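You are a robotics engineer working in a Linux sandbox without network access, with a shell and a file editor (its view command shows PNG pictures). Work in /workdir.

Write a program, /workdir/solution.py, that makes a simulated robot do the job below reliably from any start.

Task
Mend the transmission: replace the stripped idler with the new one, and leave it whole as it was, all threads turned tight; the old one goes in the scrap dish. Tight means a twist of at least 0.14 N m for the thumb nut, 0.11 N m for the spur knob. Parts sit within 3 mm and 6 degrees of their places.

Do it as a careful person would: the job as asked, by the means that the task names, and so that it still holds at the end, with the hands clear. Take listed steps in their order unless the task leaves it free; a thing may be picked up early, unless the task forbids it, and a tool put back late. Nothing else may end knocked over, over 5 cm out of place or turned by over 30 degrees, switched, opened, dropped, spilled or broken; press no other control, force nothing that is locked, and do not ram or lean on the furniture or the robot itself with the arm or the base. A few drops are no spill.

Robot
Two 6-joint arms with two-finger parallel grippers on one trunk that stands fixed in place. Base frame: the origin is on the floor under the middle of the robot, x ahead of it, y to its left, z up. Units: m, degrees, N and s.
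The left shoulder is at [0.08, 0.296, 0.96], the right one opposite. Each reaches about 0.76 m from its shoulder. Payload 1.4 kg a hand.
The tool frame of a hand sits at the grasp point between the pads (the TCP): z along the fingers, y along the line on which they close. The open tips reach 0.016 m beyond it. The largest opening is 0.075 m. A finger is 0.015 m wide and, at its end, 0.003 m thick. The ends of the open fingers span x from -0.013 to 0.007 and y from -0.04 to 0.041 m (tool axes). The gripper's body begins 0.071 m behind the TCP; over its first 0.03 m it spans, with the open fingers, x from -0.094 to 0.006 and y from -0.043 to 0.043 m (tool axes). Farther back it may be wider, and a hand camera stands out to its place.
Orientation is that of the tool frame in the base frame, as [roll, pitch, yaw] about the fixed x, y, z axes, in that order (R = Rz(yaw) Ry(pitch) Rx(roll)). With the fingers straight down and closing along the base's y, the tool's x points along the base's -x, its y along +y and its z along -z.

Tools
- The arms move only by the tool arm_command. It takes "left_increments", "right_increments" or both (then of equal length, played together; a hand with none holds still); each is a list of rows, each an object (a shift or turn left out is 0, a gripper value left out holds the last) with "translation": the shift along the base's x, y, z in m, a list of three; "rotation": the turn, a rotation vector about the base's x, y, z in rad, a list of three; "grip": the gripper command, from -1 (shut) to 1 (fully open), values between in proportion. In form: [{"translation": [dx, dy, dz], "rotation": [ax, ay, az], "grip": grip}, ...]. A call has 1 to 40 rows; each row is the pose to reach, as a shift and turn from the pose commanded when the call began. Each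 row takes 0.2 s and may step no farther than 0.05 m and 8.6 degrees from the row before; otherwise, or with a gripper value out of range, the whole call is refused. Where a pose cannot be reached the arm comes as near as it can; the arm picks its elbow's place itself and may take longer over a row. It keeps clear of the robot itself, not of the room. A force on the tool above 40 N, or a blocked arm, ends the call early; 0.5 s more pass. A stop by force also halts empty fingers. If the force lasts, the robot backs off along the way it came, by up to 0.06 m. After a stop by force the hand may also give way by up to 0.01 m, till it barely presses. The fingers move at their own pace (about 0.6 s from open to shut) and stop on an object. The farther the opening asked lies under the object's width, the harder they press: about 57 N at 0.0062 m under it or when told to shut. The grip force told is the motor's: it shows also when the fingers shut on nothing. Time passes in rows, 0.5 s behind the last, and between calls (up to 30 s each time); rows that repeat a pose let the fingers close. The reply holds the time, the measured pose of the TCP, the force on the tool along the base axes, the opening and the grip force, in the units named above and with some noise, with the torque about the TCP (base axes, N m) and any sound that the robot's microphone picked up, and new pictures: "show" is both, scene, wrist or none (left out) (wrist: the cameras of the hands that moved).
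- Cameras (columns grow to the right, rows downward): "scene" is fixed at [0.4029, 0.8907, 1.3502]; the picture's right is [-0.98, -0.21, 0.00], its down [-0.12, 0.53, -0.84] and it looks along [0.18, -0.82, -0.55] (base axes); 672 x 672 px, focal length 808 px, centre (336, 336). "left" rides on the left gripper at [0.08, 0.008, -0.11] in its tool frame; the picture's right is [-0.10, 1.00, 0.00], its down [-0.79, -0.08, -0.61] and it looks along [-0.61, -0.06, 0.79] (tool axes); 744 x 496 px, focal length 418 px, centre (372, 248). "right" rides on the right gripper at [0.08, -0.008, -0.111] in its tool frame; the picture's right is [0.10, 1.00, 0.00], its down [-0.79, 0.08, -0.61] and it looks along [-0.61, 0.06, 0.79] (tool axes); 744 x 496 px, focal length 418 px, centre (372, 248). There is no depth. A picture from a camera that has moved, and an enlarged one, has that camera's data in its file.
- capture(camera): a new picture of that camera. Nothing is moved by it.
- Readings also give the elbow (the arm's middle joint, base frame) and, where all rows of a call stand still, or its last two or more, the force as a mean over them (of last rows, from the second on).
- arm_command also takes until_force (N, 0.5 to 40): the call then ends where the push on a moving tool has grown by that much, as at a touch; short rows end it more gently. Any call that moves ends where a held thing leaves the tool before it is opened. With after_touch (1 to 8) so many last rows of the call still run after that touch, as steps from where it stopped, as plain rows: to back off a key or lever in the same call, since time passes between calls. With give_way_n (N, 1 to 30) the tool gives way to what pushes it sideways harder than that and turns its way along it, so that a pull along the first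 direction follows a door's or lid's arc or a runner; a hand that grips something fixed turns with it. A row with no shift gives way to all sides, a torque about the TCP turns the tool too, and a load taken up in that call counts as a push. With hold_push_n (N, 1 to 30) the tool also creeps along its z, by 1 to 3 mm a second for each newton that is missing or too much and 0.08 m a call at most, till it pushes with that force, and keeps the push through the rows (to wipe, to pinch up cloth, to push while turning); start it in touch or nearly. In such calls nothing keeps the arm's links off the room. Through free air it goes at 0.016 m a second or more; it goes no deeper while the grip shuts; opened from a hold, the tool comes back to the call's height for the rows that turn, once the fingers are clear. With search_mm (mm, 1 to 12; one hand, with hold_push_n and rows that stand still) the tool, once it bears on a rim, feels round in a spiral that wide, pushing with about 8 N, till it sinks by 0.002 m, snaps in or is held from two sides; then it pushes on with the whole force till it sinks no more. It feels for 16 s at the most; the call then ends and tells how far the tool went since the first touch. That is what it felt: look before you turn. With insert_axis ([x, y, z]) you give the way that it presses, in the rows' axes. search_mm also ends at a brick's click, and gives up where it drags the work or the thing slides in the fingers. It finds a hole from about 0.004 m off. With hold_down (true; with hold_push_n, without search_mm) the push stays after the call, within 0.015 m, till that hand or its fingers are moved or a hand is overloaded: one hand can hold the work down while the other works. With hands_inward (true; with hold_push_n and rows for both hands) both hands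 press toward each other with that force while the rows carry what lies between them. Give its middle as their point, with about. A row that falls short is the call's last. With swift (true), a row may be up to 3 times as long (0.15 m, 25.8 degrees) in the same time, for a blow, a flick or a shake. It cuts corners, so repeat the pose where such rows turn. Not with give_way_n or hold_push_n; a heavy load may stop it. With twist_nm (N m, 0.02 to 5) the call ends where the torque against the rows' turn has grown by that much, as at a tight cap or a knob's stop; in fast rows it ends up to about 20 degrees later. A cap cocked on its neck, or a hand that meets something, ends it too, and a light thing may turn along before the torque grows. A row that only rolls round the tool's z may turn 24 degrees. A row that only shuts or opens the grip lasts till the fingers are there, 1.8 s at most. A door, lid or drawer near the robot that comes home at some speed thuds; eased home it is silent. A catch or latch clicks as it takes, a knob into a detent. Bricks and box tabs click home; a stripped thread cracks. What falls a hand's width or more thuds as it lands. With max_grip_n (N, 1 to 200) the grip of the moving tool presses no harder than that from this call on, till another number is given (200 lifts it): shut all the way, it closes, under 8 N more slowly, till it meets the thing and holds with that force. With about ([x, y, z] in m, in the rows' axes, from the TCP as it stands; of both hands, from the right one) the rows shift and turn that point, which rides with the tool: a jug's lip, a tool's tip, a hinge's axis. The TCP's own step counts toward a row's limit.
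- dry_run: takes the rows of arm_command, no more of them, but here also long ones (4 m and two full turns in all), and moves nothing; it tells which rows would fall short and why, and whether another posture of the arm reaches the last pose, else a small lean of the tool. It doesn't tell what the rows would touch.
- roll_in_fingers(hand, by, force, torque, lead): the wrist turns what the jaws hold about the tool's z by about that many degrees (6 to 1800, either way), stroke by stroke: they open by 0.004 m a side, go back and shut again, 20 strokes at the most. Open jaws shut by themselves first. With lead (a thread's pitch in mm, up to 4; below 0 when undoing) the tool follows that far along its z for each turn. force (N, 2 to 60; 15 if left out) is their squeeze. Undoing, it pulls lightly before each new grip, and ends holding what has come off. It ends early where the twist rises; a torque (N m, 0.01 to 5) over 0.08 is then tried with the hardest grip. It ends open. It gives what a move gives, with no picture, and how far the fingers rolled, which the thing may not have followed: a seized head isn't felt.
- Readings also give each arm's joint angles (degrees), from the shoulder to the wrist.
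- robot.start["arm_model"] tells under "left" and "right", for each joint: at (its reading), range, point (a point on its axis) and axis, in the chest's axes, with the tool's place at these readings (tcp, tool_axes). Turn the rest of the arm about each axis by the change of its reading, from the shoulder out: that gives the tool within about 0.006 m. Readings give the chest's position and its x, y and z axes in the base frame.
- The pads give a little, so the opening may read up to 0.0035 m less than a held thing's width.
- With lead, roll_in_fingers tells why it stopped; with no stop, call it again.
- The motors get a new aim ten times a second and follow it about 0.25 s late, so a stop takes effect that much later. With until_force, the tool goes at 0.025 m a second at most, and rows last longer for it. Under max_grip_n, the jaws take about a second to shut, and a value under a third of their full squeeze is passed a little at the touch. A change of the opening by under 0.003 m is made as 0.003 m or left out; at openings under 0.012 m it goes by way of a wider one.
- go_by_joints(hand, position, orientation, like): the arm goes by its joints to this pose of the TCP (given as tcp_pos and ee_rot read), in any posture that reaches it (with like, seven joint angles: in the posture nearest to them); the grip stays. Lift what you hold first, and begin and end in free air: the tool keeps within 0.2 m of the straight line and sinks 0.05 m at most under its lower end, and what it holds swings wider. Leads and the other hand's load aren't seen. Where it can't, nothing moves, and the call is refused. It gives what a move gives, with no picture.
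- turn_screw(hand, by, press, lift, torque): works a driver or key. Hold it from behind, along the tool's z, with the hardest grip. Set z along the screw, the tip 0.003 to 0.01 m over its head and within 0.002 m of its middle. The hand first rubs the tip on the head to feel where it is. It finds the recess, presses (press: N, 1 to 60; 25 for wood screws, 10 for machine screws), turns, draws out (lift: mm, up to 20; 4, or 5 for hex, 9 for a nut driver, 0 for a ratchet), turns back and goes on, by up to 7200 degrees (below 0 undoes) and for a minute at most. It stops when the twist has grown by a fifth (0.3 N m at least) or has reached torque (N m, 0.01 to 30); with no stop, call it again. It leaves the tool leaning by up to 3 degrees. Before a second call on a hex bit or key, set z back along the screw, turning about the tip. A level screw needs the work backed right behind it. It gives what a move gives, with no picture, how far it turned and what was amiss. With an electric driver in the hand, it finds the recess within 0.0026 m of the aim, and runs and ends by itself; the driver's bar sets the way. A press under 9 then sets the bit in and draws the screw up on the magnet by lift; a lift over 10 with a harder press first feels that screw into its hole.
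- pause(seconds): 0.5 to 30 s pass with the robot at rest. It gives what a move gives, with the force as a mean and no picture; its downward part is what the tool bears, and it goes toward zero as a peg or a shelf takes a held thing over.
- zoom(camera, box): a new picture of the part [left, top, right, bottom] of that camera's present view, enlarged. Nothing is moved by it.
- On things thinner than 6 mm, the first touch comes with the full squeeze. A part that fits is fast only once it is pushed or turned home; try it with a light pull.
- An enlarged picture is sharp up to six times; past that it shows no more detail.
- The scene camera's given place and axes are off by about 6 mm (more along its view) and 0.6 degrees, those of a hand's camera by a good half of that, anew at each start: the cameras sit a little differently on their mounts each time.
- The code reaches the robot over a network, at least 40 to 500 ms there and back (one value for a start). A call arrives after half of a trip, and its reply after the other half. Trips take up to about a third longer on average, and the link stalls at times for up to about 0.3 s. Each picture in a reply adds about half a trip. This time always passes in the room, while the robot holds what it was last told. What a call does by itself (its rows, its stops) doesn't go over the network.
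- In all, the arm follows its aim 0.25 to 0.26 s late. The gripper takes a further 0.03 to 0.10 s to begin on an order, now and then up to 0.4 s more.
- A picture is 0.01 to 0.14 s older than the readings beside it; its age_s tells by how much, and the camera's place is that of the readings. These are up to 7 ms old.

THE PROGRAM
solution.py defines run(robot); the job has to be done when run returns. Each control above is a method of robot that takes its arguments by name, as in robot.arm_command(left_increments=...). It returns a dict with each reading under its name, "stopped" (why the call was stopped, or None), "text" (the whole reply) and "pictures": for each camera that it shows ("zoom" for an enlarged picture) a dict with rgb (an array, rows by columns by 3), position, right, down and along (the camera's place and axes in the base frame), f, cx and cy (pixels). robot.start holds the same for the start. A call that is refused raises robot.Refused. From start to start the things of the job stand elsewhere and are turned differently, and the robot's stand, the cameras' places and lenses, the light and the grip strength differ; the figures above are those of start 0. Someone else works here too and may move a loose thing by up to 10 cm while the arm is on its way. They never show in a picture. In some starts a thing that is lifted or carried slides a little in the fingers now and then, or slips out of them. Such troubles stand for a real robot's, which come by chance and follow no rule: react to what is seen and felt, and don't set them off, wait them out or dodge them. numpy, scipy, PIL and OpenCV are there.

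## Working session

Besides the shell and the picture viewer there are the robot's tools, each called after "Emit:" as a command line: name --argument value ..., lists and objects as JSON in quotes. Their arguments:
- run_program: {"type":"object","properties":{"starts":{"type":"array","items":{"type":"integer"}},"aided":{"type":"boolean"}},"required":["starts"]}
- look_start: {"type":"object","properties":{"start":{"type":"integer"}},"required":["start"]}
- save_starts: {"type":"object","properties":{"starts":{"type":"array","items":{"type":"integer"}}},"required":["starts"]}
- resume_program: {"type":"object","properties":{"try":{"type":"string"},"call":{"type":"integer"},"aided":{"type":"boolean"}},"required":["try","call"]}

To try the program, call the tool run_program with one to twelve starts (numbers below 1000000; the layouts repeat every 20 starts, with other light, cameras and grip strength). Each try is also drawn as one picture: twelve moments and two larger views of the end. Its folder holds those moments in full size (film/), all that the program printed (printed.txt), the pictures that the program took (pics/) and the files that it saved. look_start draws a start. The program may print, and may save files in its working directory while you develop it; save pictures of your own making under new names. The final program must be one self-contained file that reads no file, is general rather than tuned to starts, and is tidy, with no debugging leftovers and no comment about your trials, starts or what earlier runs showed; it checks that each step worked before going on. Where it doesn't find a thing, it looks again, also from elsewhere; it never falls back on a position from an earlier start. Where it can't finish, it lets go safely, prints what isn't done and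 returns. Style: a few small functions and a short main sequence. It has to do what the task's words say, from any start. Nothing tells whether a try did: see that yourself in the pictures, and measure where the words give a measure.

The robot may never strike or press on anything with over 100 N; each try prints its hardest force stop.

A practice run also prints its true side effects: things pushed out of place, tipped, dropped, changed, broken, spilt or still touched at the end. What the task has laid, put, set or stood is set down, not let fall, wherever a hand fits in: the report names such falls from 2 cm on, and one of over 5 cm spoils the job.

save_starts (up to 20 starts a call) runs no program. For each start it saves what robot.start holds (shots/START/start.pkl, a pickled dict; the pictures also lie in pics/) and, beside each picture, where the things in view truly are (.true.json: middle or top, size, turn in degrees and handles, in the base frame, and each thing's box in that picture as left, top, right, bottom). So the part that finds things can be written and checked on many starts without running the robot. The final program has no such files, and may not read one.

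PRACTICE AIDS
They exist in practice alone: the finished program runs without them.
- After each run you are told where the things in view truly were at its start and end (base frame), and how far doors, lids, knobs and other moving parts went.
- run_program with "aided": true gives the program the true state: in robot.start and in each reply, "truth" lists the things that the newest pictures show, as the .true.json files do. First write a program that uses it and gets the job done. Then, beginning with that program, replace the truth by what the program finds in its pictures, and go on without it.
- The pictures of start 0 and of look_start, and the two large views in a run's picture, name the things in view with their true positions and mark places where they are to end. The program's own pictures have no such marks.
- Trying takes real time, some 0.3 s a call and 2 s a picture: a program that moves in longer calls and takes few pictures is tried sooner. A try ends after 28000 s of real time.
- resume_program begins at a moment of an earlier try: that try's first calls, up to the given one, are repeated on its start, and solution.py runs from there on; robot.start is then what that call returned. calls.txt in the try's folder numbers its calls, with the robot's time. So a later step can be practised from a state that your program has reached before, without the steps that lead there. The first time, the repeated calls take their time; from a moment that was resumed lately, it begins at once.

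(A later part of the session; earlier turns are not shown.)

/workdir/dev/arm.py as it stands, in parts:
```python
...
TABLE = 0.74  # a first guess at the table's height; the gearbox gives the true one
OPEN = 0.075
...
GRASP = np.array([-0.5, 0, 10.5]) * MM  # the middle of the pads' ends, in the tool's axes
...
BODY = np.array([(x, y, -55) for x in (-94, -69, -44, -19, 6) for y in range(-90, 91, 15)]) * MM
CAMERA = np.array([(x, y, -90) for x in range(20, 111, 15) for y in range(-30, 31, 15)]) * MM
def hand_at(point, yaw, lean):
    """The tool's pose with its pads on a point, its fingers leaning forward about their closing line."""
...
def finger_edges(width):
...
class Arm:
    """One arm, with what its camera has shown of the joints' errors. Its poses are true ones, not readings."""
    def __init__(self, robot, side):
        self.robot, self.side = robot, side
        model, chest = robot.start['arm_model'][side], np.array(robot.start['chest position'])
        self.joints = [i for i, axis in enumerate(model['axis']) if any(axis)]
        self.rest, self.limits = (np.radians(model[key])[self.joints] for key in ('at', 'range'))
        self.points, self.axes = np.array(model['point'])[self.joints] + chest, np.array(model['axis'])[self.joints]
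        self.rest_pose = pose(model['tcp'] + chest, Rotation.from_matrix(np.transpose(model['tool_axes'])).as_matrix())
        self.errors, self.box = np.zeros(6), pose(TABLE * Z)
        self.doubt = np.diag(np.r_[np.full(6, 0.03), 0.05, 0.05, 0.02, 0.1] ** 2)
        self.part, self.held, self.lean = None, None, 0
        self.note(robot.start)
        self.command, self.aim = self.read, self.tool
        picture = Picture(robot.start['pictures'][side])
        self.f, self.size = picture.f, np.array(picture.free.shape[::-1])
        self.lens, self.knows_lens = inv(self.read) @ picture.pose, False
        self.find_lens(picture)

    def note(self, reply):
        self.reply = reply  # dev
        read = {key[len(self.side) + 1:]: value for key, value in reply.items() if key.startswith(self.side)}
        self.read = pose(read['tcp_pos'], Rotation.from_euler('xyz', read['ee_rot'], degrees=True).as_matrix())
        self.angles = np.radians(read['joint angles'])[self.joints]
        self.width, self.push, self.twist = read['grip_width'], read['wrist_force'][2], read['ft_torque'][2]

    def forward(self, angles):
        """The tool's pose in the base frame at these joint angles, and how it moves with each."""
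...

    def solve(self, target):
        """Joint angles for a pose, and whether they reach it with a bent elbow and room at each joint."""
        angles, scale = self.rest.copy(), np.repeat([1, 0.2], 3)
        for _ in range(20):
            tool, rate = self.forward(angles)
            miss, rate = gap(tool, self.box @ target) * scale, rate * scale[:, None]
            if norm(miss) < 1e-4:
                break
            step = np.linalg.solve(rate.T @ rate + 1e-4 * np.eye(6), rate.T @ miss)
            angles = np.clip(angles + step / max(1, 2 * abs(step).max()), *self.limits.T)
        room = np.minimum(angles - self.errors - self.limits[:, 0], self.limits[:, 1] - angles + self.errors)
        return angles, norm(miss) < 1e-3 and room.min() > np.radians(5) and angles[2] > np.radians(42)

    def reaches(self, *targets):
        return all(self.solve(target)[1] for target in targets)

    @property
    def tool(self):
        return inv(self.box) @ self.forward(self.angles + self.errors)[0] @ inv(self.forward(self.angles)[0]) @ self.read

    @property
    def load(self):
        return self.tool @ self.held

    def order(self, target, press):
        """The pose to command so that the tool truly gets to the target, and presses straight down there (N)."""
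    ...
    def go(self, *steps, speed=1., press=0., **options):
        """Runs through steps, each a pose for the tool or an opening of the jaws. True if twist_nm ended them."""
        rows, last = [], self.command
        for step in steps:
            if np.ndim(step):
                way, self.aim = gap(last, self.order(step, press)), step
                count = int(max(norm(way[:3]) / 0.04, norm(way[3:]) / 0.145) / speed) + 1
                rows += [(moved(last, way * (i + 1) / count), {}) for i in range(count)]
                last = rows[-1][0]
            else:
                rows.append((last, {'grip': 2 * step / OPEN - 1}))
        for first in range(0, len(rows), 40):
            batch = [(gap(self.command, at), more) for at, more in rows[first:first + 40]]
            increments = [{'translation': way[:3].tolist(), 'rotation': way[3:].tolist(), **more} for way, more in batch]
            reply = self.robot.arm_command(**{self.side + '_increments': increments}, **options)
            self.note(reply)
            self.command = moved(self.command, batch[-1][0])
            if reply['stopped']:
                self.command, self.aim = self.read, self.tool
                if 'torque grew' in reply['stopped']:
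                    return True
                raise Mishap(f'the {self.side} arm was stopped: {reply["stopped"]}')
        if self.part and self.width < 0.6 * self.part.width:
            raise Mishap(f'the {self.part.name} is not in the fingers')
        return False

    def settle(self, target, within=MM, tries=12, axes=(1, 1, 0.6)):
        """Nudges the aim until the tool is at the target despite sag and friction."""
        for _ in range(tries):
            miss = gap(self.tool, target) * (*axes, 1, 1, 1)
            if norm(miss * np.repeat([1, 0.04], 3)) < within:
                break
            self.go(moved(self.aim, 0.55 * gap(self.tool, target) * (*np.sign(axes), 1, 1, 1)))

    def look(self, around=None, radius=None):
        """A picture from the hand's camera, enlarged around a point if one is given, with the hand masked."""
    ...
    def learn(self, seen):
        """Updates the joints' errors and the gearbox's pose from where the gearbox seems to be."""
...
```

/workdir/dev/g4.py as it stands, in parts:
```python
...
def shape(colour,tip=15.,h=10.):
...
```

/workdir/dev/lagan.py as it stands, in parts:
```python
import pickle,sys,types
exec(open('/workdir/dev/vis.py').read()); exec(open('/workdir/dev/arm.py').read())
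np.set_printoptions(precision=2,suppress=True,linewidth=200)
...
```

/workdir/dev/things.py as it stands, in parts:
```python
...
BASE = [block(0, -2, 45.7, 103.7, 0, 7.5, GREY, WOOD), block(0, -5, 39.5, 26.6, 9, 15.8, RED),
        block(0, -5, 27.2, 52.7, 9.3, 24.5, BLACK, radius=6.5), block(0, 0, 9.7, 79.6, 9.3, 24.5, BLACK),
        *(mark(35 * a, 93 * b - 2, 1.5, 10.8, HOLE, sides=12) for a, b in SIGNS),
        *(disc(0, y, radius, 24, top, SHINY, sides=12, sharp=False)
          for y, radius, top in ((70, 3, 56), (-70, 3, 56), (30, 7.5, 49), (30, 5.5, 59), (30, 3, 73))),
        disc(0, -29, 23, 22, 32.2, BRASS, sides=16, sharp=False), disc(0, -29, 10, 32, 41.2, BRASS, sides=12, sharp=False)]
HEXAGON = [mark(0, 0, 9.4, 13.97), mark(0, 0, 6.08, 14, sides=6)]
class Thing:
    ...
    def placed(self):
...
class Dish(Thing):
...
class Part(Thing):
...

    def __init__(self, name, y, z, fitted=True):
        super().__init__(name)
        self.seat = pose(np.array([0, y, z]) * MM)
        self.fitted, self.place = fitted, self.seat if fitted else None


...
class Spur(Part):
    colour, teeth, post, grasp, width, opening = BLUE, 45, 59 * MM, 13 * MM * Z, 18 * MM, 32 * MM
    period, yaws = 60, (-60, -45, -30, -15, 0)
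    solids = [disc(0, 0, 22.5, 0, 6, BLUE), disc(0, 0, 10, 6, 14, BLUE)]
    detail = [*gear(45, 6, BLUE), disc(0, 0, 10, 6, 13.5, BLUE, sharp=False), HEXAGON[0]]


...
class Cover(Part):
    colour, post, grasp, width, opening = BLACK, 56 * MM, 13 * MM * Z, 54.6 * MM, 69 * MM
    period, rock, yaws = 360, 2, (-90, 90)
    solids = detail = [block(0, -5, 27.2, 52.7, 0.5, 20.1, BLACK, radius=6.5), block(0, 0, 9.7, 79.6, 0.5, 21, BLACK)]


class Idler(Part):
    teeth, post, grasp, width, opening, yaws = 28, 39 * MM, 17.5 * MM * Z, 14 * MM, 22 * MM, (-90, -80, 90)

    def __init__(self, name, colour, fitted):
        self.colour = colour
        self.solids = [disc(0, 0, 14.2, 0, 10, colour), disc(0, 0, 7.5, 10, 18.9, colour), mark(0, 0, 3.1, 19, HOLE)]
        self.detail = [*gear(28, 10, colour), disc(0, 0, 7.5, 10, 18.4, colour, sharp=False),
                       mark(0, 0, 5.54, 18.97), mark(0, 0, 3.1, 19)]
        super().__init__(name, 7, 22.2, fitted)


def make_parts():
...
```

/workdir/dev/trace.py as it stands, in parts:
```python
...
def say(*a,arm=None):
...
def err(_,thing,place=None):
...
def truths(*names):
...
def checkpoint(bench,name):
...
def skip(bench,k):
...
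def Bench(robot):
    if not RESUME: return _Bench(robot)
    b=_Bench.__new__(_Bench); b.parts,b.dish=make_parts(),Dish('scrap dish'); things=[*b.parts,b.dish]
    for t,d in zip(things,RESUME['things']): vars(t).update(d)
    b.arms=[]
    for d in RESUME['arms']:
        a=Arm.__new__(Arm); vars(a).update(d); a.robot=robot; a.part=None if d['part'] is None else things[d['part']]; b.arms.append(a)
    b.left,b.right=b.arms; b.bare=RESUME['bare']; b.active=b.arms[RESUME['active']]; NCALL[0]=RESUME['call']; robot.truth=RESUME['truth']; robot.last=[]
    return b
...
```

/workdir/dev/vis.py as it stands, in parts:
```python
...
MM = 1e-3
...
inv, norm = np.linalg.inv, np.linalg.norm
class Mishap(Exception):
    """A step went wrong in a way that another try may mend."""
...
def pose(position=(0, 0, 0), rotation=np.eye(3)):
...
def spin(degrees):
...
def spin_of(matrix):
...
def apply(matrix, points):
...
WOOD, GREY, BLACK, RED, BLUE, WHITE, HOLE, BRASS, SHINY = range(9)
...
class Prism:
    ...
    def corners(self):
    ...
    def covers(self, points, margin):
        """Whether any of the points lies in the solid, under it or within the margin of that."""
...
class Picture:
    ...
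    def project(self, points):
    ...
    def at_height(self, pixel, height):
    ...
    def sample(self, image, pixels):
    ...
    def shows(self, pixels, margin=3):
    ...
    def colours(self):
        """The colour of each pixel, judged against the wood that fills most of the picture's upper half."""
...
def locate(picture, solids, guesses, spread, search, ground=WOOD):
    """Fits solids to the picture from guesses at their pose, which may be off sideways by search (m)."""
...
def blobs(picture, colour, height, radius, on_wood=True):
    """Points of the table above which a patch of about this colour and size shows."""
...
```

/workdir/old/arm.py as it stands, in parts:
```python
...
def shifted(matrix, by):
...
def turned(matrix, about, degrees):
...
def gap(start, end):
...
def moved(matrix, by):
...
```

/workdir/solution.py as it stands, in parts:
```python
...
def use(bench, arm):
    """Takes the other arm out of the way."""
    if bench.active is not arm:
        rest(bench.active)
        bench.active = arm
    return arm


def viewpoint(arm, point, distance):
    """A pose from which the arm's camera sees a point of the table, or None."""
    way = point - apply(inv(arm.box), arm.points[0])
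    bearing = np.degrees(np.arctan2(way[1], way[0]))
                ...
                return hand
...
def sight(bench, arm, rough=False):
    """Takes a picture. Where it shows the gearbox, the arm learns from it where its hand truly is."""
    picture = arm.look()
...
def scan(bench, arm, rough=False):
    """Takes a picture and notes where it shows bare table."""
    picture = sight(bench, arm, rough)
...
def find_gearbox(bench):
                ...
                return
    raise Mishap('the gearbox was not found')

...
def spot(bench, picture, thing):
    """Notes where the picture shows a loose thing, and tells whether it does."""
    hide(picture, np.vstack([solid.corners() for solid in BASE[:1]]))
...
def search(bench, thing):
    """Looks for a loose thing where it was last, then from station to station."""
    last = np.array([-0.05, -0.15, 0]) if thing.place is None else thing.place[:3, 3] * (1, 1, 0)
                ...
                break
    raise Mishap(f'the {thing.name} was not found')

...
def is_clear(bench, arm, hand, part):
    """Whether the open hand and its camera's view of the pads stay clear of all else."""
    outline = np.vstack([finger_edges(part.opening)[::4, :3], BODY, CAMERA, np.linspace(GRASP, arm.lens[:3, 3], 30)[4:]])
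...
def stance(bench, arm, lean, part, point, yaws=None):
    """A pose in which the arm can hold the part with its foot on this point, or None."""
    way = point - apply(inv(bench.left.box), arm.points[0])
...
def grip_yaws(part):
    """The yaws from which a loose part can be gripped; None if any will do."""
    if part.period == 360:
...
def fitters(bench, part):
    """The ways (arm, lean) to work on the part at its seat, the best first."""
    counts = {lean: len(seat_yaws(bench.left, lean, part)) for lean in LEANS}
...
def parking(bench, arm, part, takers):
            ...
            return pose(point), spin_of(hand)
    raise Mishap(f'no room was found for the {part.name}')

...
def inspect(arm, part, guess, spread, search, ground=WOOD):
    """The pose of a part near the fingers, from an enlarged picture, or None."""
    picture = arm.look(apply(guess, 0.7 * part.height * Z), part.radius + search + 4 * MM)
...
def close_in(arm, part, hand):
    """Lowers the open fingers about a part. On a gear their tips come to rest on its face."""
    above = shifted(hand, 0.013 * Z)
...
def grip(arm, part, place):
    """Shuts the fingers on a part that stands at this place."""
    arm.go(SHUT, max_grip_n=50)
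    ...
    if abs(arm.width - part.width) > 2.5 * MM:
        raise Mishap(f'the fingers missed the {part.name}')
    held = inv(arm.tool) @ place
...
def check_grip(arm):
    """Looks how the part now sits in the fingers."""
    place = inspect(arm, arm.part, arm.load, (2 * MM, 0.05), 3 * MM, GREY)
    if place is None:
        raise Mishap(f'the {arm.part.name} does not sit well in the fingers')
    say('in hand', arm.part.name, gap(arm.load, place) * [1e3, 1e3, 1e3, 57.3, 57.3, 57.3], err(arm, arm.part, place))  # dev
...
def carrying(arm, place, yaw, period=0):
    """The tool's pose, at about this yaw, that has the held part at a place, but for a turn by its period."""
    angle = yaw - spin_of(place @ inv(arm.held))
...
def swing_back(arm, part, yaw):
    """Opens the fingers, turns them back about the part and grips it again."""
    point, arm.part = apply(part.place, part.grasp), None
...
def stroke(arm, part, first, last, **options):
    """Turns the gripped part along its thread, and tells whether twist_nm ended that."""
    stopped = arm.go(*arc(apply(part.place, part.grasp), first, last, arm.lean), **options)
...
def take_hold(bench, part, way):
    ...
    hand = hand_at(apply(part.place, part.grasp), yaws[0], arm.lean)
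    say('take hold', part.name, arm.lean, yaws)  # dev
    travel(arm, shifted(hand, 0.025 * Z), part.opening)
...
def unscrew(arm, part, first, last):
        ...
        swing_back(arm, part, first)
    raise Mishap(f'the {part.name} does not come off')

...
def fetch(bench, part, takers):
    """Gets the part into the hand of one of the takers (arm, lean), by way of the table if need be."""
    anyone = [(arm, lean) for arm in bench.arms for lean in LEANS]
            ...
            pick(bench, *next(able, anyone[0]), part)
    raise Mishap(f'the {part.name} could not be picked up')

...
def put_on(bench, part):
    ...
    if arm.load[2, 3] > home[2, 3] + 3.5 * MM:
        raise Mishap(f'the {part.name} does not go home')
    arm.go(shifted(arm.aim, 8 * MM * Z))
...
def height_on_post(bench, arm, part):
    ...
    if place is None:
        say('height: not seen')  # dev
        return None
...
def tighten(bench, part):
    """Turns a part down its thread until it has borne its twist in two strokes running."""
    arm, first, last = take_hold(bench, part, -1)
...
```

```bash
cd /workdir && mkdir -p bak && cp -r dev bak/dev1 && python3 - <<'EOF'
p='dev/arm.py'; s=open(p).read()
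a=s.index('    def solve'); b=s.index('    @property\n    def tool')
s=s[:a]+'''    def solve(self, target):
        """Joint angles for a pose, and whether they get there."""
        angles, scale = self.rest.copy(), np.repeat([1, 0.2], 3)
        for _ in range(20):
            tool, rate = self.forward(angles)
            miss, rate = gap(tool, self.box @ target) * scale, rate * scale[:, None]
            if norm(miss) < 1e-4:
                break
            step = np.linalg.solve(rate.T @ rate + 1e-4 * np.eye(6), rate.T @ miss)
            angles = np.clip(angles + step / max(1, 2 * abs(step).max()), *self.limits.T)
        return angles, norm(miss) < 1e-3

    def reaches(self, target, bend=42):
        """Whether the arm takes a pose clear of the trunk, with its elbow bent and room left at each joint."""
        tool, camera = apply(self.box @ target, [(0, 0, 0), (0.11, 0, -0.12)])
        if min(tool[0] - 0.235, camera[0] - (0.18 if camera[2] < 0.89 else 0.135)) < self.caution:
            return False
        angles, solved = self.solve(target)
        room = np.minimum(angles - self.errors - self.limits[:, 0], self.limits[:, 1] - angles + self.errors)
        return solved and room.min() > np.radians(5) + 2 * self.caution and angles[2] > np.radians(bend)

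'''+s[b:]
s=s.replace("self.part, self.held, self.lean = None, None, 0","self.part, self.held, self.lean, self.caution = None, None, 0, 0.")
s=s.replace('''            if reply['stopped']:
                self.command, self.aim = self.read, self.tool
                if 'torque grew' in reply['stopped']:
                    return True
                raise Mishap(f'the {self.side} arm was stopped: {reply["stopped"]}')
''','''            if reply['stopped'] or 'out of reach' in reply['text']:
                self.command, self.aim = self.read, self.tool
                if 'torque grew' in reply['text']:
                    return True
                self.caution += 0 if reply['stopped'] else 8 * MM
                raise Mishap(f'the {self.side} arm ' + (reply['stopped'] or 'fell short'))
''')
s=s.replace('''    def settle(''','''    def anchor(self):
        """Commands the present aim outright, so that later increments count from a known pose."""
        self.note(self.robot.go_by_joints(hand=self.side, position=self.command[:3, 3].tolist(), like=self.posture,
                                          orientation=Rotation.from_matrix(self.command[:3, :3]).as_euler('xyz', True).tolist()))

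    def settle(''')
s=s.replace("self.angles = np.radians(read['joint angles'])[self.joints]","self.posture, self.angles = list(read['joint angles']), np.radians(read['joint angles'])[self.joints]")
open(p,'w').write(s)

p='dev/things.py'; s=open(p).read()
s=s.replace("    period, yaws = 60, (-60, -45, -30, -15, 0)\n","    period, yaws = 60, (-60, -45, -30, -15, 0)\n")
s=s.replace("period, rock, yaws = 360, 2, (-90, 90)","period, rock, yaws = 360, 2, (-90,)")
s=s.replace("    teeth, post, grasp, width, opening, yaws = 28, 39 * MM, 17.5 * MM * Z, 14 * MM, 22 * MM, (-90, -80, 90)\n",
"    teeth, post, grasp, width, opening = 28, 39 * MM, 17.5 * MM * Z, 14 * MM, 22 * MM\n    period, rock, yaws = 360 / 28, 4, (-87,)\n")
s=s.replace('''    def __init__(self, name, y, z, fitted=True):
        super().__init__(name)
        self.seat = pose(np.array([0, y, z]) * MM)''','''    def __init__(self, name, y, z, fitted=True, angle=0):
        super().__init__(name)
        self.seat = pose(np.array([0, y, z]) * MM) @ spin(angle)''')
s=s.replace("super().__init__(name, 7, 22.2, fitted)","super().__init__(name, 7, 22.2, fitted, self.period / 2)")
open(p,'w').write(s)
EOF
cat > dev/job.py <<'EOF'


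# ---------------------------------------------------------------- the bench: getting about and finding things

CARRY = 0.105  # the pads' height at which a held part clears the gearbox
LEANS = (20, 25, 15, 30, 10, 35)
CELL = 5 * MM
GRID = np.stack(np.meshgrid(np.arange(-0.3, 0.2, CELL), np.arange(-0.4, 0.4, CELL), [0.], indexing='ij'), -1)[:, :, 0]
STATIONS = [np.array([x, y, TABLE]) for x in (0.44, 0.3, 0.58) for y in (0.15, -0.08, 0.36, -0.3)]  # base frame
SIGHT_LINE = np.array([0, -0.28, 1])  # the camera's ray through the part of its picture that the fingers leave free


class Bench:
    def __init__(self, robot):
        self.left, self.right = self.arms = Arm(robot, 'left'), Arm(robot, 'right')
        self.active = self.right
        self.parts, self.dish = make_parts(), Dish('scrap dish')
        self.bare = np.zeros(GRID.shape[:2], bool)

    def gearbox(self):
        return BASE + [solid for part in self.parts if part.fitted for solid in part.placed()]

    def loose(self, but=None):
        apart = (but, self.left.part, self.right.part)
        return [thing for thing in (*self.parts, self.dish)
                if thing.place is not None and not thing.fitted and thing not in apart]

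    def holder(self, part):
        return next((arm for arm in self.arms if arm.part is part), None)


def raised(hand, height=CARRY):
    return shifted(hand, Z * max(0, height - apply(hand, GRASP)[2]))


def can_work(arm, hand):
    return arm.reaches(hand) and arm.reaches(raised(hand), bend=28)


def travel(arm, target, *first):
    arm.go(raised(arm.aim), *first, raised(target), target)


def rest(arm):
    travel(arm, inv(arm.box) @ hand_at(np.array([0.29, 0.45 if arm.side == 'left' else -0.45, TABLE + 0.2]), 0, 12))


def use(bench, arm):
    """Takes the other arm out of the way."""
    if bench.active is not arm:
        rest(bench.active)
        bench.active = arm
    return arm


def easy_yaws(arm, point, yaws=None):
    """Yaws for the hand at a point, the easiest for the arm first."""
    way = point - apply(inv(arm.box), arm.points[0])
    bearing = np.degrees(np.arctan2(way[1], way[0]))
    return sorted((yaw for yaw in yaws or range(-120, 121, 15) if abs(yaw - bearing) < 115),
                  key=lambda yaw: abs(yaw - 0.7 * bearing))


def viewpoint(arm, point, distance):
    """A pose from which the arm's camera sees a point of the table, or None."""
    for yaw in easy_yaws(arm, point)[:9]:
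        for lean in (12, 20, 30, 3):
            hand = hand_at(np.zeros(3), yaw, lean)
            hand = shifted(hand, point - apply(hand @ arm.lens, distance * SIGHT_LINE / norm(SIGHT_LINE)))
            if apply(hand, GRASP)[2] >= CARRY and arm.reaches(hand):
                return hand
    return None


def hide(picture, points):
    picture.hide(apply(inv(picture.pose), points))


def sight(bench, arm, rough=False):
    """Takes a picture. Where it shows the gearbox, the arm learns from it where its hand truly is."""
    picture = arm.look()
    if arm.part:
        hide(picture, apply(arm.load, arm.part.corners))
    if picture.shows(picture.project(apply(inv(picture.pose), BASE[2].corners()))).mean() > 0.2:
        spread, search = ((0.02, 0.06), 0.04) if rough else ((4 * MM, 0.015), 8 * MM)
        seen, share = locate(picture, bench.gearbox(), [np.eye(4)], spread, search)
        if share > 0.6:
            arm.learn(seen)
            picture.pose = arm.tool @ arm.lens
    return picture


def scan(bench, arm, rough=False):
    """Takes a picture and notes where it shows bare table."""
    picture = sight(bench, arm, rough)
    pixels = picture.project(apply(inv(picture.pose), GRID))
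    steep = norm((GRID - picture.pose[:3, 3])[..., :2], axis=-1) < 1.8 * picture.pose[2, 3]
    wood = cv2.medianBlur((picture.colours() == WOOD).astype(np.uint8), 5)
    bench.bare = np.where(picture.shows(pixels) & steep, picture.sample(wood, pixels) > 0, bench.bare)
    return picture


def scan_at(bench, arm, point, distance, rough=False):
    """Goes to scan a point of the table, if the arm can."""
    view = viewpoint(arm, np.array(point), distance)
    if view is None:
        return None
    travel(use(bench, arm), view)
    return scan(bench, arm, rough)


def find_gearbox(bench):
    arm, spur = use(bench, bench.left), bench.parts[1]
    for station in STATIONS:
        view = viewpoint(arm, apply(inv(arm.box), station), 0.36)
        if view is None:
            continue
        travel(arm, view)
        picture = arm.look()
        for point in blobs(picture, spur.colour, spur.seat[2, 3], spur.radius, on_wood=False):
            guesses = [pose(point) @ spin(yaw) @ pose(-spur.seat[:3, 3] * (1, 1, 0)) for yaw in range(0, 360, 15)]
            seen, share = locate(picture, bench.gearbox(), guesses, (0.01, 0.05), 0.015)
            if share > 0.7:
                level = pose(seen[:3, 3] * (1, 1, 0)) @ spin(spin_of(seen))
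                arm.box, arm.aim = arm.box @ level, inv(level) @ arm.aim
                arm.learn(inv(level) @ seen)
                return
    raise Mishap('the gearbox was not found')


def survey(bench):
    """Has both arms look at the gearbox and at the table about it from several sides."""
    left, right = bench.arms
    for point in ((-0.02, 0.16, 0), (-0.08, 0.03, 0)):
        scan_at(bench, left, point, 0.33)
    for point, yaw in (((-0.05, 0, 0.11), -20), ((0, 0.03, 0.11), -70)):
        for hand in [hand for lean in LEANS if left.reaches(hand := hand_at(np.array(point), yaw, lean))][:1]:
            travel(use(bench, left), hand)
            scan(bench, left)
    right.box, right.doubt[6:, 6:] = left.box, left.doubt[6:, 6:]
    right.aim = right.tool
    for distance in (0.5, 0.42, 0.34, 0.26):
        scan_at(bench, right, (0, -0.04, 0), distance, rough=True)


def spins(place, period, step):
    """Guesses at the turn of a thing that is the same again after its period."""
    return [place @ spin(angle) for angle in np.arange(-period / 2, period / 2 - 0.1, step)] if period else [place]


def spot(bench, picture, thing):
    """Notes where the picture shows a loose thing, and tells whether it does."""
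    hide(picture, np.vstack([solid.corners() for solid in BASE[:1]]))
    hide(picture, np.vstack([solid.corners() for solid in bench.gearbox()[2:]]))
    for other in bench.loose(but=thing):
        if other.colour == thing.colour and other.radius < 0.03:
            hide(picture, apply(other.place, other.corners))
    before = spin(0 if thing.place is None else spin_of(thing.place))
    fits = [locate(picture, thing.solids, spins(pose(point) @ before, min(thing.period, 180), 12), (6 * MM, 0.04),
                   0.6 * thing.radius) for point in blobs(picture, thing.colour, 0.7 * thing.height, thing.radius)]
    place, share = max(fits, key=lambda found: found[1], default=(None, 0))
    if share > 0.62:
        top = picture.project(apply(inv(picture.pose) @ place, thing.height * Z))
        thing.place = pose(picture.at_height(top, thing.height) * (1, 1, 0)) @ spin(spin_of(place))
    return share > 0.62


def search(bench, thing):
    """Looks for a loose thing where it was last, then from station to station."""
    last = np.array([-0.05, -0.15, 0]) if thing.place is None else thing.place[:3, 3] * (1, 1, 0)
    stations = [apply(inv(bench.left.box), station) * (1, 1, 0) for station in STATIONS]
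    for point in sorted([last, *stations], key=lambda point: norm(point - last)):
        for arm in sorted(bench.arms, key=lambda arm: arm is not bench.active):
            picture = scan_at(bench, arm, point, 0.33)
            if picture and spot(bench, picture, thing):
                say('found', thing.name, thing.place[:3, 3] * 1e3, spin_of(thing.place), err(bench, thing))  # dev
                return
            if picture:
                break
    raise Mishap(f'the {thing.name} was not found')


# ---------------------------------------------------------------- choosing how to hold

def is_clear(bench, arm, hand, part):
    """Whether the open hand and its camera's view of the pads stay clear of all else."""
    outline = np.vstack([finger_edges(part.opening)[::4, :3], BODY, CAMERA, np.linspace(GRASP, arm.lens[:3, 3], 30)[4:]])
    points = apply(hand, outline)
    solids = bench.gearbox() + [solid for thing in bench.loose(but=part) for solid in thing.placed()]
    return not any(solid.covers(points, 5 * MM) for solid in solids)


def stance(bench, arm, lean, part, point, yaws=None):
    """A pose in which the arm can hold the part with its foot on this point, or None."""
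    hands = (hand_at(point + part.grasp, yaw, lean) for yaw in easy_yaws(arm, point, yaws)[:11])
    return next((hand for hand in hands if can_work(arm, hand) and is_clear(bench, arm, hand, part)), None)


def grip_yaws(part):
    """The yaws from which a loose part can be gripped; None if any will do."""
    return [(spin_of(part.place) + part.yaws[0] + 180) % 360 - 180] if part.period == 360 else None


def seat_yaws(arm, lean, part):
    return [yaw for yaw in part.yaws if can_work(arm, hand_at(apply(part.seat, part.grasp), yaw, lean))]


def fitters(bench, part):
    """The ways (arm, lean) to work on the part at its seat, the best first."""
    counts = {lean: min(len(seat_yaws(bench.left, lean, part)), 8) for lean in LEANS}
    if not any(counts.values()):
        raise Mishap(f'the seat of the {part.name} is out of reach')
    return [(bench.left, lean) for lean in sorted(LEANS, key=lambda lean: -counts[lean])
            if counts[lean] > 0.6 * max(counts.values())]


def room(bench):
    """How far each point of the grid lies from all that is not bare table."""
    free = cv2.distanceTransform(np.pad(bench.bare, 1).astype(np.uint8), cv2.DIST_L2, 5)[1:-1, 1:-1] * CELL
    for thing in bench.loose():
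        free = np.minimum(free, norm(GRID - thing.place[:3, 3], axis=-1) - thing.radius)
    return free


def parking(bench, arm, part, takers):
    """A cell of the grid where the held part has room and one of the takers can reach it, and a yaw for the hand."""
    best = (-0.1, 0.05, 0) if takers[0][0] is arm else apply(inv(arm.box), (0.33, 0, TABLE))
    for margin in (25 * MM, 12 * MM):
        cells = [tuple(3 * cell) for cell in np.argwhere(room(bench)[::3, ::3] > part.radius + margin)]
        for cell in sorted(cells, key=lambda cell: norm(GRID[cell] - best)):
            hand = stance(bench, arm, arm.lean, part, GRID[cell])
            if hand is not None and any(stance(bench, *taker, part, GRID[cell]) is not None for taker in takers[:3]):
                return cell, spin_of(hand)
    raise Mishap(f'no room was found for the {part.name}')


# ---------------------------------------------------------------- picking up and setting down

SHUT = 0.


def inspect(arm, part, guess, spread, search, ground=WOOD):
    """The pose of a part near the fingers, from an enlarged picture, or None."""
    picture = arm.look(apply(guess, 0.7 * part.height * Z), part.radius + search + 4 * MM)
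    pitch = part.teeth and 360 / part.teeth
    place, share = locate(picture, part.detail, spins(guess, pitch, pitch / 6), spread, search, ground)
    if isinstance(part, Spur):
        bore = locate(picture, HEXAGON, spins(place, 60, 10), (0.2 * MM, 0.03), 0.3 * MM)[0]
        place = place @ spin(spin_of(inv(place) @ bore))
    return place if share > 0.5 else None


def close_in(arm, part, hand):
    """Lowers the open fingers about a part. On a gear their tips come to rest on its face."""
    above = shifted(hand, 0.013 * Z)
    arm.go(above)
    arm.settle(above, 1.3 * MM)
    arm.go(shifted(arm.aim, -0.013 * Z), speed=0.15)
    arm.settle(hand, tries=8, axes=(1, 1, 0 if part.teeth else 0.6))
    if part.teeth:
        arm.go(shifted(arm.aim, -7 * MM * Z), speed=0.1)


def grip(arm, part, place):
    """Shuts the fingers on a part that stands at this place."""
    arm.go(SHUT, max_grip_n=50)
    say('grip', part.name, arm=arm)  # dev
    if abs(arm.width - part.width) > 2.5 * MM:
        raise Mishap(f'the fingers missed the {part.name}')
    held = inv(arm.tool) @ place
    arm.part, arm.held = part, shifted(held, -Y * apply(held, part.grasp)[1])


def check_grip(arm):
    """Looks how the part now sits in the fingers."""
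    place = inspect(arm, arm.part, arm.load, (2 * MM, 0.05), 4 * MM, GREY)
    if place is None:
        raise Mishap(f'the {arm.part.name} does not sit well in the fingers')
    say('in hand', arm.part.name, gap(arm.load, place) * [1e3, 1e3, 1e3, 57.3, 57.3, 57.3], err(arm, arm.part, place))  # dev
    arm.held = inv(arm.tool) @ place


def release(arm):
    part, arm.part = arm.part, None
    arm.go(arm.aim, arm.aim, part.opening)
    arm.go(shifted(arm.aim, 0.03 * Z))


def carrying(arm, place, yaw, period=0):
    """The tool's pose, at about this yaw, that has the held part at a place, but for a turn by its period."""
    angle = yaw - spin_of(place @ inv(arm.held))
    angle = (angle + 180) % 360 - 180
    return place @ spin(round(angle / period) * period if period else angle) @ inv(arm.held)


def pick(bench, arm, lean, part):
    hand = stance(bench, arm, lean, part, part.place[:3, 3], grip_yaws(part))
    use(bench, arm).lean = lean
    travel(arm, shifted(hand, 0.03 * Z), part.opening)
    place = inspect(arm, part, part.place, (4 * MM, 0.02), 0.012)
    if place is None:
        search(bench, part)
        return
    say('seen', part.name, gap(part.place, place) * [1e3, 1e3, 1e3, 57.3, 57.3, 57.3], err(arm, part, place))  # dev
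    yaw = spin_of(hand) + (spin_of(inv(part.place) @ place) if part.period == 360 else 0)
    place = pose(place[:3, 3]) @ spin(spin_of(place))
    close_in(arm, part, hand_at(apply(place, part.grasp), yaw, lean))
    grip(arm, part, place)
    arm.go(shifted(arm.aim, 0.03 * Z))


def set_down(arm, place, yaw):
    """Lowers the held part until the surface at this place bears it, and lets go."""
    part = arm.part
    check_grip(arm)
    arm.go(shifted(carrying(arm, place, yaw), 0.012 * Z), speed=0.4)
    heights = [arm.load[2, 3] - place[2, 3]]
    while (len(heights) < 4 or heights[-4] - heights[-1] > 2.5 * MM) and heights[-1] > -0.02:
        arm.go(shifted(arm.aim, -4 * MM * Z))
        heights.append(arm.load[2, 3] - place[2, 3])
    arm.go(shifted(arm.aim, 7 * MM * Z))
    say('down', part.name, arm.load[:3, 3] * 1e3, np.array(heights) * 1e3, arm=arm)  # dev
    if not -0.02 < heights[-1] < 0.012:
        raise Mishap(f'the {part.name} did not come to rest where it should')
    part.place = pose(np.r_[arm.load[:2, 3], place[2, 3]]) @ spin(spin_of(arm.load))
    release(arm)


def park(bench, part, takers):
    """Sets the held part on the table, at a place that a last look shows to be bare."""
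    arm = use(bench, bench.holder(part))
    for _ in range(5):
        cell, yaw = parking(bench, arm, part, takers)
        travel(arm, shifted(carrying(arm, pose(GRID[cell]), yaw), 0.06 * Z))
        scan(bench, arm)
        say('park', part.name, GRID[cell] * 1e3, yaw, room(bench)[cell] * 1e3)  # dev
        if room(bench)[cell] > part.radius + 8 * MM:
            set_down(arm, pose(GRID[cell]), yaw)
            return
    raise Mishap(f'no bare place was found for the {part.name}')


# ---------------------------------------------------------------- taking off

PITCH, THREAD = 1 * MM, 6 * MM
PLAY = 2.5 * MM  # a part that seems no higher than this above its seat is on it


def above_seat(part):
    return part.place[2, 3] - part.seat[2, 3]


def look_at_post(bench, arm, part):
    """Tells whether a fitted part shows on its post, and notes how high it sits."""
    sight(bench, arm)
    truths(part.name[-3:])  # dev
    place = inspect(arm, part, part.place, (2 * MM, 0.02), 5 * MM, GREY)
    if place is None:
        say('height: not seen', part.name)  # dev
        return False
    eye = (arm.tool @ arm.lens)[:3, 3]
    ray, post = apply(place, part.height * Z) - eye, part.seat[:3, 3] - eye
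    height = ray[2] * (post[:2] @ ray[:2]) / (ray[:2] @ ray[:2]) - post[2] - part.height
    say('height', part.name, height * 1e3, (place[:3, 3] - part.seat[:3, 3]) * 1e3)  # dev
    part.place = shifted(part.seat, Z * (height if height > PLAY else 0))
    return True


def take_hold(bench, part, way):
    """Grips a fitted part, ready to turn it left (way 1) or right (-1). Gives the arm and the turn's end yaws."""
    arm, lean = fitters(bench, part)[0]
    use(bench, arm).lean = lean
    yaws = seat_yaws(arm, lean, part)[::way]
    say('take hold', part.name, arm.lean, yaws)  # dev
    travel(arm, hand_at(apply(part.place, part.grasp) + 0.025 * Z, yaws[0], lean), part.opening)
    seen = look_at_post(bench, arm, part)
    close_in(arm, part, hand_at(apply(part.place, part.grasp), yaws[0], lean))
    part.fitted = seen
    grip(arm, part, part.place)
    part.fitted = True
    return arm, yaws[0], yaws[-1]


def arc(point, start, end, lean):
    return [hand_at(point, yaw, lean) for yaw in np.linspace(start, end, int(abs(end - start) / 8) + 2)[1:]]


def stroke(arm, part, first, last, **options):
    """Turns the gripped part along its thread, and tells whether twist_nm ended that."""
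    stopped = arm.go(*arc(apply(part.place, part.grasp), first, last, arm.lean), **options)
    height = above_seat(part) + PITCH * (spin_of(arm.tool) - first) / 360
    part.place = shifted(part.seat, Z * np.clip(height, 0, THREAD))
    return stopped


def swing_back(arm, part, yaw):
    """Opens the fingers, turns them back about the part and grips it again."""
    point, arm.part = apply(part.place, part.grasp), None
    arm.go(arm.aim, arm.aim, part.opening, *arc(point, spin_of(arm.aim), yaw, arm.lean))
    arm.settle(hand_at(point, yaw, arm.lean), 1.5 * MM, tries=3)
    grip(arm, part, part.place)


def comes_off(arm):
    """Pulls lightly on the gripped part, and tells whether it follows. If not, the pull is taken back."""
    aim, height = arm.aim, arm.tool[2, 3]
    for pull, rise in ((0.014, 0.0035), (0.026, 0.012)):
        arm.go(shifted(aim, pull * Z))
        say('pull', (arm.tool[2, 3] - height) * 1e3, arm=arm)  # dev
        if arm.tool[2, 3] - height < rise:
            arm.aim = aim
            return False
    return True


def unscrew(arm, part, first, last):
    for _ in range(int(2 * THREAD / PITCH * 360 / (last - first))):
        stroke(arm, part, first, last)
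        if above_seat(part) > THREAD - 0.01 * MM and comes_off(arm):
            return
        swing_back(arm, part, first)
    raise Mishap(f'the {part.name} does not come off')


def take_off(bench, part):
    arm, first, last = take_hold(bench, part, 1)
    if part.twist:
        unscrew(arm, part, first, last)
    part.fitted = False
    arm.go(raised(arm.aim), speed=0.15)


def fetch(bench, part, takers):
    """Gets the part into the hand of one of the takers (arm, lean), by way of the table if need be."""
    anyone = [(arm, lean) for arm in bench.arms for lean in LEANS]
    for _ in range(8):
        arm = bench.holder(part)
        if arm and (arm, arm.lean) in takers:
            checkpoint(bench, 'holding ' + part.name)  # dev
            return use(bench, arm)
        if arm:
            park(bench, part, takers)
        elif part.fitted:
            take_off(bench, part)
        else:
            point, yaws = part.place[:3, 3], grip_yaws(part)
            able = next((way for way in takers + anyone if stance(bench, *way, part, point, yaws) is not None), None)
            pick(bench, *able, part) if able else search(bench, part)
    raise Mishap(f'the {part.name} could not be picked up')


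def lay_aside(bench, part):
    takers = fitters(bench, part)
    fetch(bench, part, takers)
    park(bench, part, takers)


def over_dish(bench, arm, lean, part):
    """A pose in which the arm can hold the part on the dish's floor, or None."""
    floor = bench.dish.place[:3, 3] + 4 * MM * Z
    hands = (hand_at(floor + part.grasp, yaw, lean) for yaw in easy_yaws(arm, floor)[:11])
    return next((hand for hand in hands if can_work(arm, hand)), None)


def scrap(bench, part):
    dish = bench.dish
    search(bench, dish)
    takers = [(arm, lean) for arm in bench.arms for lean in LEANS[:4] if over_dish(bench, arm, lean, part) is not None]
    if not takers:
        raise Mishap(f'the {dish.name} is out of reach')
    arm = fetch(bench, part, takers)
    floor, yaw = pose(dish.place[:3, 3] + 4 * MM * Z), spin_of(over_dish(bench, arm, arm.lean, part))
    travel(arm, shifted(carrying(arm, floor, yaw), 0.06 * Z))
    place, share = locate(sight(bench, arm), dish.solids, [dish.place], (6 * MM, 0.02), 0.02)
    say('dish', share, gap(dish.place, place)[:3] * 1e3)  # dev
    if share < 0.55:
        raise Mishap(f'the {dish.name} is no longer where it was')
    set_down(arm, shifted(floor, gap(dish.place, place)[:3] * (1, 1, 0)), yaw)
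    if inspect(arm, part, part.place, (4 * MM, 0.02), 0.012, RED) is None:
        raise Mishap(f'the {part.name} does not show in the {dish.name}')


# ---------------------------------------------------------------- putting on

def feel_home(bench, arm, hand):
    """Lowers the held part until the tool is at this pose. Where it is borne too early, it feels about in a spiral.

    The part is turned to and fro all the while, so that friction lets it slide.
    """
    part, stuck, height = arm.part, 0, arm.tool[2, 3] - hand[2, 3]
    for k in range(50):
        turns = stuck // 2
        offset = 0.55 * MM * np.sqrt(turns) * np.array([np.cos(2.4 * turns), np.sin(2.4 * turns), 0])
        aim = moved(arm.aim, 0.6 * gap(arm.tool, shifted(hand, offset)))
        aim[2, 3] = arm.tool[2, 3] - (1 if stuck else 5) * MM
        arm.go(*(turned(aim, arm.load[:3, 3], side * part.rock) for side in (1, -1)), aim, press=5 if stuck else 0)
        before = arm.load[:3, 3]  # dev
        if part.twist or part.teeth and stuck:
            sight(bench, arm)
        last, height = height, arm.tool[2, 3] - hand[2, 3]
        say('  feel', k, stuck, before * 1e3, arm.load[:3, 3] * 1e3, height * 1e3, arm=arm)  # dev
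        if last - height < MM:
            if stuck and height < 2 * MM and norm(gap(arm.tool, hand)[:2]) < 3.5 * MM:
                arm.go(aim)
                return
            stuck += 1
    raise Mishap(f'the {part.name} does not go home')


def put_on(bench, part):
    arm = fetch(bench, part, fitters(bench, part))
    yaws = seat_yaws(arm, arm.lean, part)
    home = shifted(part.seat, THREAD * Z) if part.twist else part.seat

    def over(height, aside=0.):
        return carrying(arm, shifted(home, (0, aside, height - home[2, 3])), yaws[len(yaws) // 2], part.period)
    travel(arm, over(0.085))
    sight(bench, arm)
    check_grip(arm)
    if isinstance(part, Idler):  # on its way down it has to pass the shaft
        arm.go(over(0.06, -2.5 * MM))
        arm.settle(over(0.06, -2.5 * MM), 1.5 * MM)
    arm.go(shifted(arm.aim, Z * (part.post + 6 * MM - arm.load[2, 3])), speed=0.15)
    sight(bench, arm)
    arm.settle(over(part.post + 4 * MM))
    checkpoint(bench, 'over ' + part.name)  # dev
    feel_home(bench, arm, over(home[2, 3]))
    part.fitted, part.place = True, home
    release(arm)
    if not look_at_post(bench, arm, part):
        part.place = shifted(home, 2 * PLAY * Z)
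    if not is_on(part):
        raise Mishap(f'the {part.name} is not on its seat')


def is_on(part):
    return part.fitted and above_seat(part) < PLAY + (THREAD if part.twist else 0)


def tighten(bench, part):
    """Turns a part down its thread until it has borne its twist in two strokes running."""
    arm, first, last = take_hold(bench, part, -1)
    stops = 0
    for _ in range(int(2 * THREAD / PITCH * 360 / (first - last))):
        stops = stops + 1 if stroke(arm, part, first, last, press=3, twist_nm=part.twist) else 0
        say('stroke', stops, spin_of(arm.tool), part.place[2, 3] * 1e3, arm=arm)  # dev
        if stops == 2:
            break
        swing_back(arm, part, first)
    release(arm)
    if stops < 2 or not look_at_post(bench, arm, part) or above_seat(part) > PLAY:
        raise Mishap(f'the {part.name} does not get tight on its seat')


def refit(bench, part):
    if not is_on(part):
        put_on(bench, part)
    if part.twist:
        tighten(bench, part)
EOF
cat > dev/main0.py <<'EOF'


# ---------------------------------------------------------------- the job

def recover(bench):
    """Lifts the hand clear after a mishap. A loose part that it still holds stays in it."""
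    arm = bench.active
    if not arm.part or arm.part.fitted or arm.width < 0.6 * arm.part.width:
        arm.part = None
        arm.go(min(OPEN, max(arm.width + 0.012, 0.02)))
    arm.go(raised(arm.aim), speed=0.15)
    arm.anchor()


def attempt(bench, step, *things):
    for tries in range(3):
        try:
            if tries:
                recover(bench)
            return step(bench, *things)
        except Mishap as mishap:
            say('MISHAP', mishap, arm=bench.active)  # dev
            bench.active.look()  # dev
            bench.active.robot.capture(camera='scene')  # dev
            truths('')  # dev
    raise Mishap('gave up')


def plan(bench):
    knob, spur, near, far, cover, old, new = bench.parts
    return [(find_gearbox,), (survey,), (search, new), (search, bench.dish),
            *((lay_aside, part) for part in (knob, spur, near, far, cover)), (scrap, old),
            *((refit, part) for part in (new, cover, near, far, spur, knob))]


def run(robot):
    bench = Bench(robot)
    for k, (step, *things) in enumerate(plan(bench)):
        if skip(bench, k): continue  # dev
        attempt(bench, step, *things)
    rest(bench.active)
EOF
cat > dev/x10.py <<'EOF'


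def run(robot):
    bench = Bench(robot)
    for a in bench.arms: a.caution = 0; a.posture = list(a.reply[a.side + '_joint angles'])
    arm = bench.left
    part = arm.part
    rng = np.random.default_rng(1)
    recover(bench)
    say('anchored', gap(arm.command, arm.read) * 1e3, arm=arm)
    home = shifted(part.seat, THREAD * Z)
    for k, bias in enumerate([(0, 0), (0, 0), (1.5, 0), (-1.5, 0), (0, 1.5), (0, -1.5)]):
        yaws = seat_yaws(arm, arm.lean, part)
        def over(height):
            return carrying(arm, shifted(home, (bias[0] * MM, bias[1] * MM, height - home[2, 3])), yaws[len(yaws) // 2], part.period)
        travel(arm, over(0.085))
        sight(bench, arm); check_grip(arm)
        arm.go(shifted(arm.aim, Z * (part.post + 6 * MM - arm.load[2, 3])), speed=0.15)
        sight(bench, arm)
        arm.settle(over(part.post + 4 * MM))
        say('TRIAL', bias)
        feel_home(bench, arm, over(home[2, 3]))
        arm.look(); truths(part.name[-3:])
        arm.go(*arc(apply(arm.tool, GRASP), spin_of(arm.aim), spin_of(arm.aim) + 25, arm.lean))
        if not comes_off(arm): say('STUCK'); return
EOF
grep -n '== over' runs/022_start{3,10,13}/log.txt; python3 mk.py main0.py,x10.py 022_start13 545
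```

```text
runs/022_start3/log.txt:186:[439] == over new idler
runs/022_start3/log.txt:210:[474] == over cover
runs/022_start3/log.txt:238:[515] == over left thumb nut
runs/022_start3/log.txt:305:[623] == over right thumb nut
runs/022_start10/log.txt:200:[512] == over new idler
runs/022_start10/log.txt:223:[545] == over cover
runs/022_start10/log.txt:252:[584] == over left thumb nut
runs/022_start10/log.txt:319:[682] == over right thumb nut
runs/022_start10/log.txt:399:[836] == over spur gear
runs/022_start10/log.txt:423:[872] == over spur knob
runs/022_start13/log.txt:197:[460] == over new idler
runs/022_start13/log.txt:221:[505] == over cover
runs/022_start13/log.txt:250:[545] == over left thumb nut
('over left thumb nut', 545, 13)
```

Emit:
resume_program --try "022_start13" --call 545 --aided true

```text
start 13: the program ran to its end; ended at 1064 s after 139 calls; force stops 0; side effects: cover nut is still touched; picture: runs/024_start13/film.png
truly, at the start (base frame, m): idler middle [0.301, 0.028, 0.749], turned -29.0 degrees; transmission cover middle [0.51, 0.052, 0.775], turned -90.0 degrees; spur gear middle [0.51, 0.082, 0.796], turned -90.0 degrees; thumb nut middle [0.51, 0.122, 0.793], turned -90.0 degrees; thumb nut middle [0.51, -0.018, 0.793], turned -90.0 degrees; spur knob middle [0.51, 0.082, 0.81], turned -90.0 degrees; gear scrap top [0.392, -0.148, 0.744], turned -89.0 degrees; scrap dish middle [0.392, -0.148, 0.752], turned -89.0 degrees; leaflet middle [0.709, 0.022, 0.873], turned -78.0 degrees
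truly, at the end (base frame, m): top gear middle [0.51, 0.082, 0.78], turned -89.0 degrees; transmission cover middle [0.511, 0.051, 0.775], turned -90.0 degrees; spur gear middle [0.409, 0.042, 0.747], turned -60.0 degrees; thumb nut middle [0.511, 0.121, 0.82], turned -142.0 degrees; thumb nut middle [0.362, 0.098, 0.747], turned -91.0 degrees; spur knob middle [0.408, 0.102, 0.747], turned -16.0 degrees; stripped idler middle [0.392, -0.149, 0.753], turned -62.0 degrees; gear scrap top [0.392, -0.148, 0.744], turned -89.0 degrees; leaflet middle [0.709, 0.022, 0.873], turned -78.0 degrees; scrap dish middle [0.392, -0.148, 0.752], turned -89.0 degrees
```

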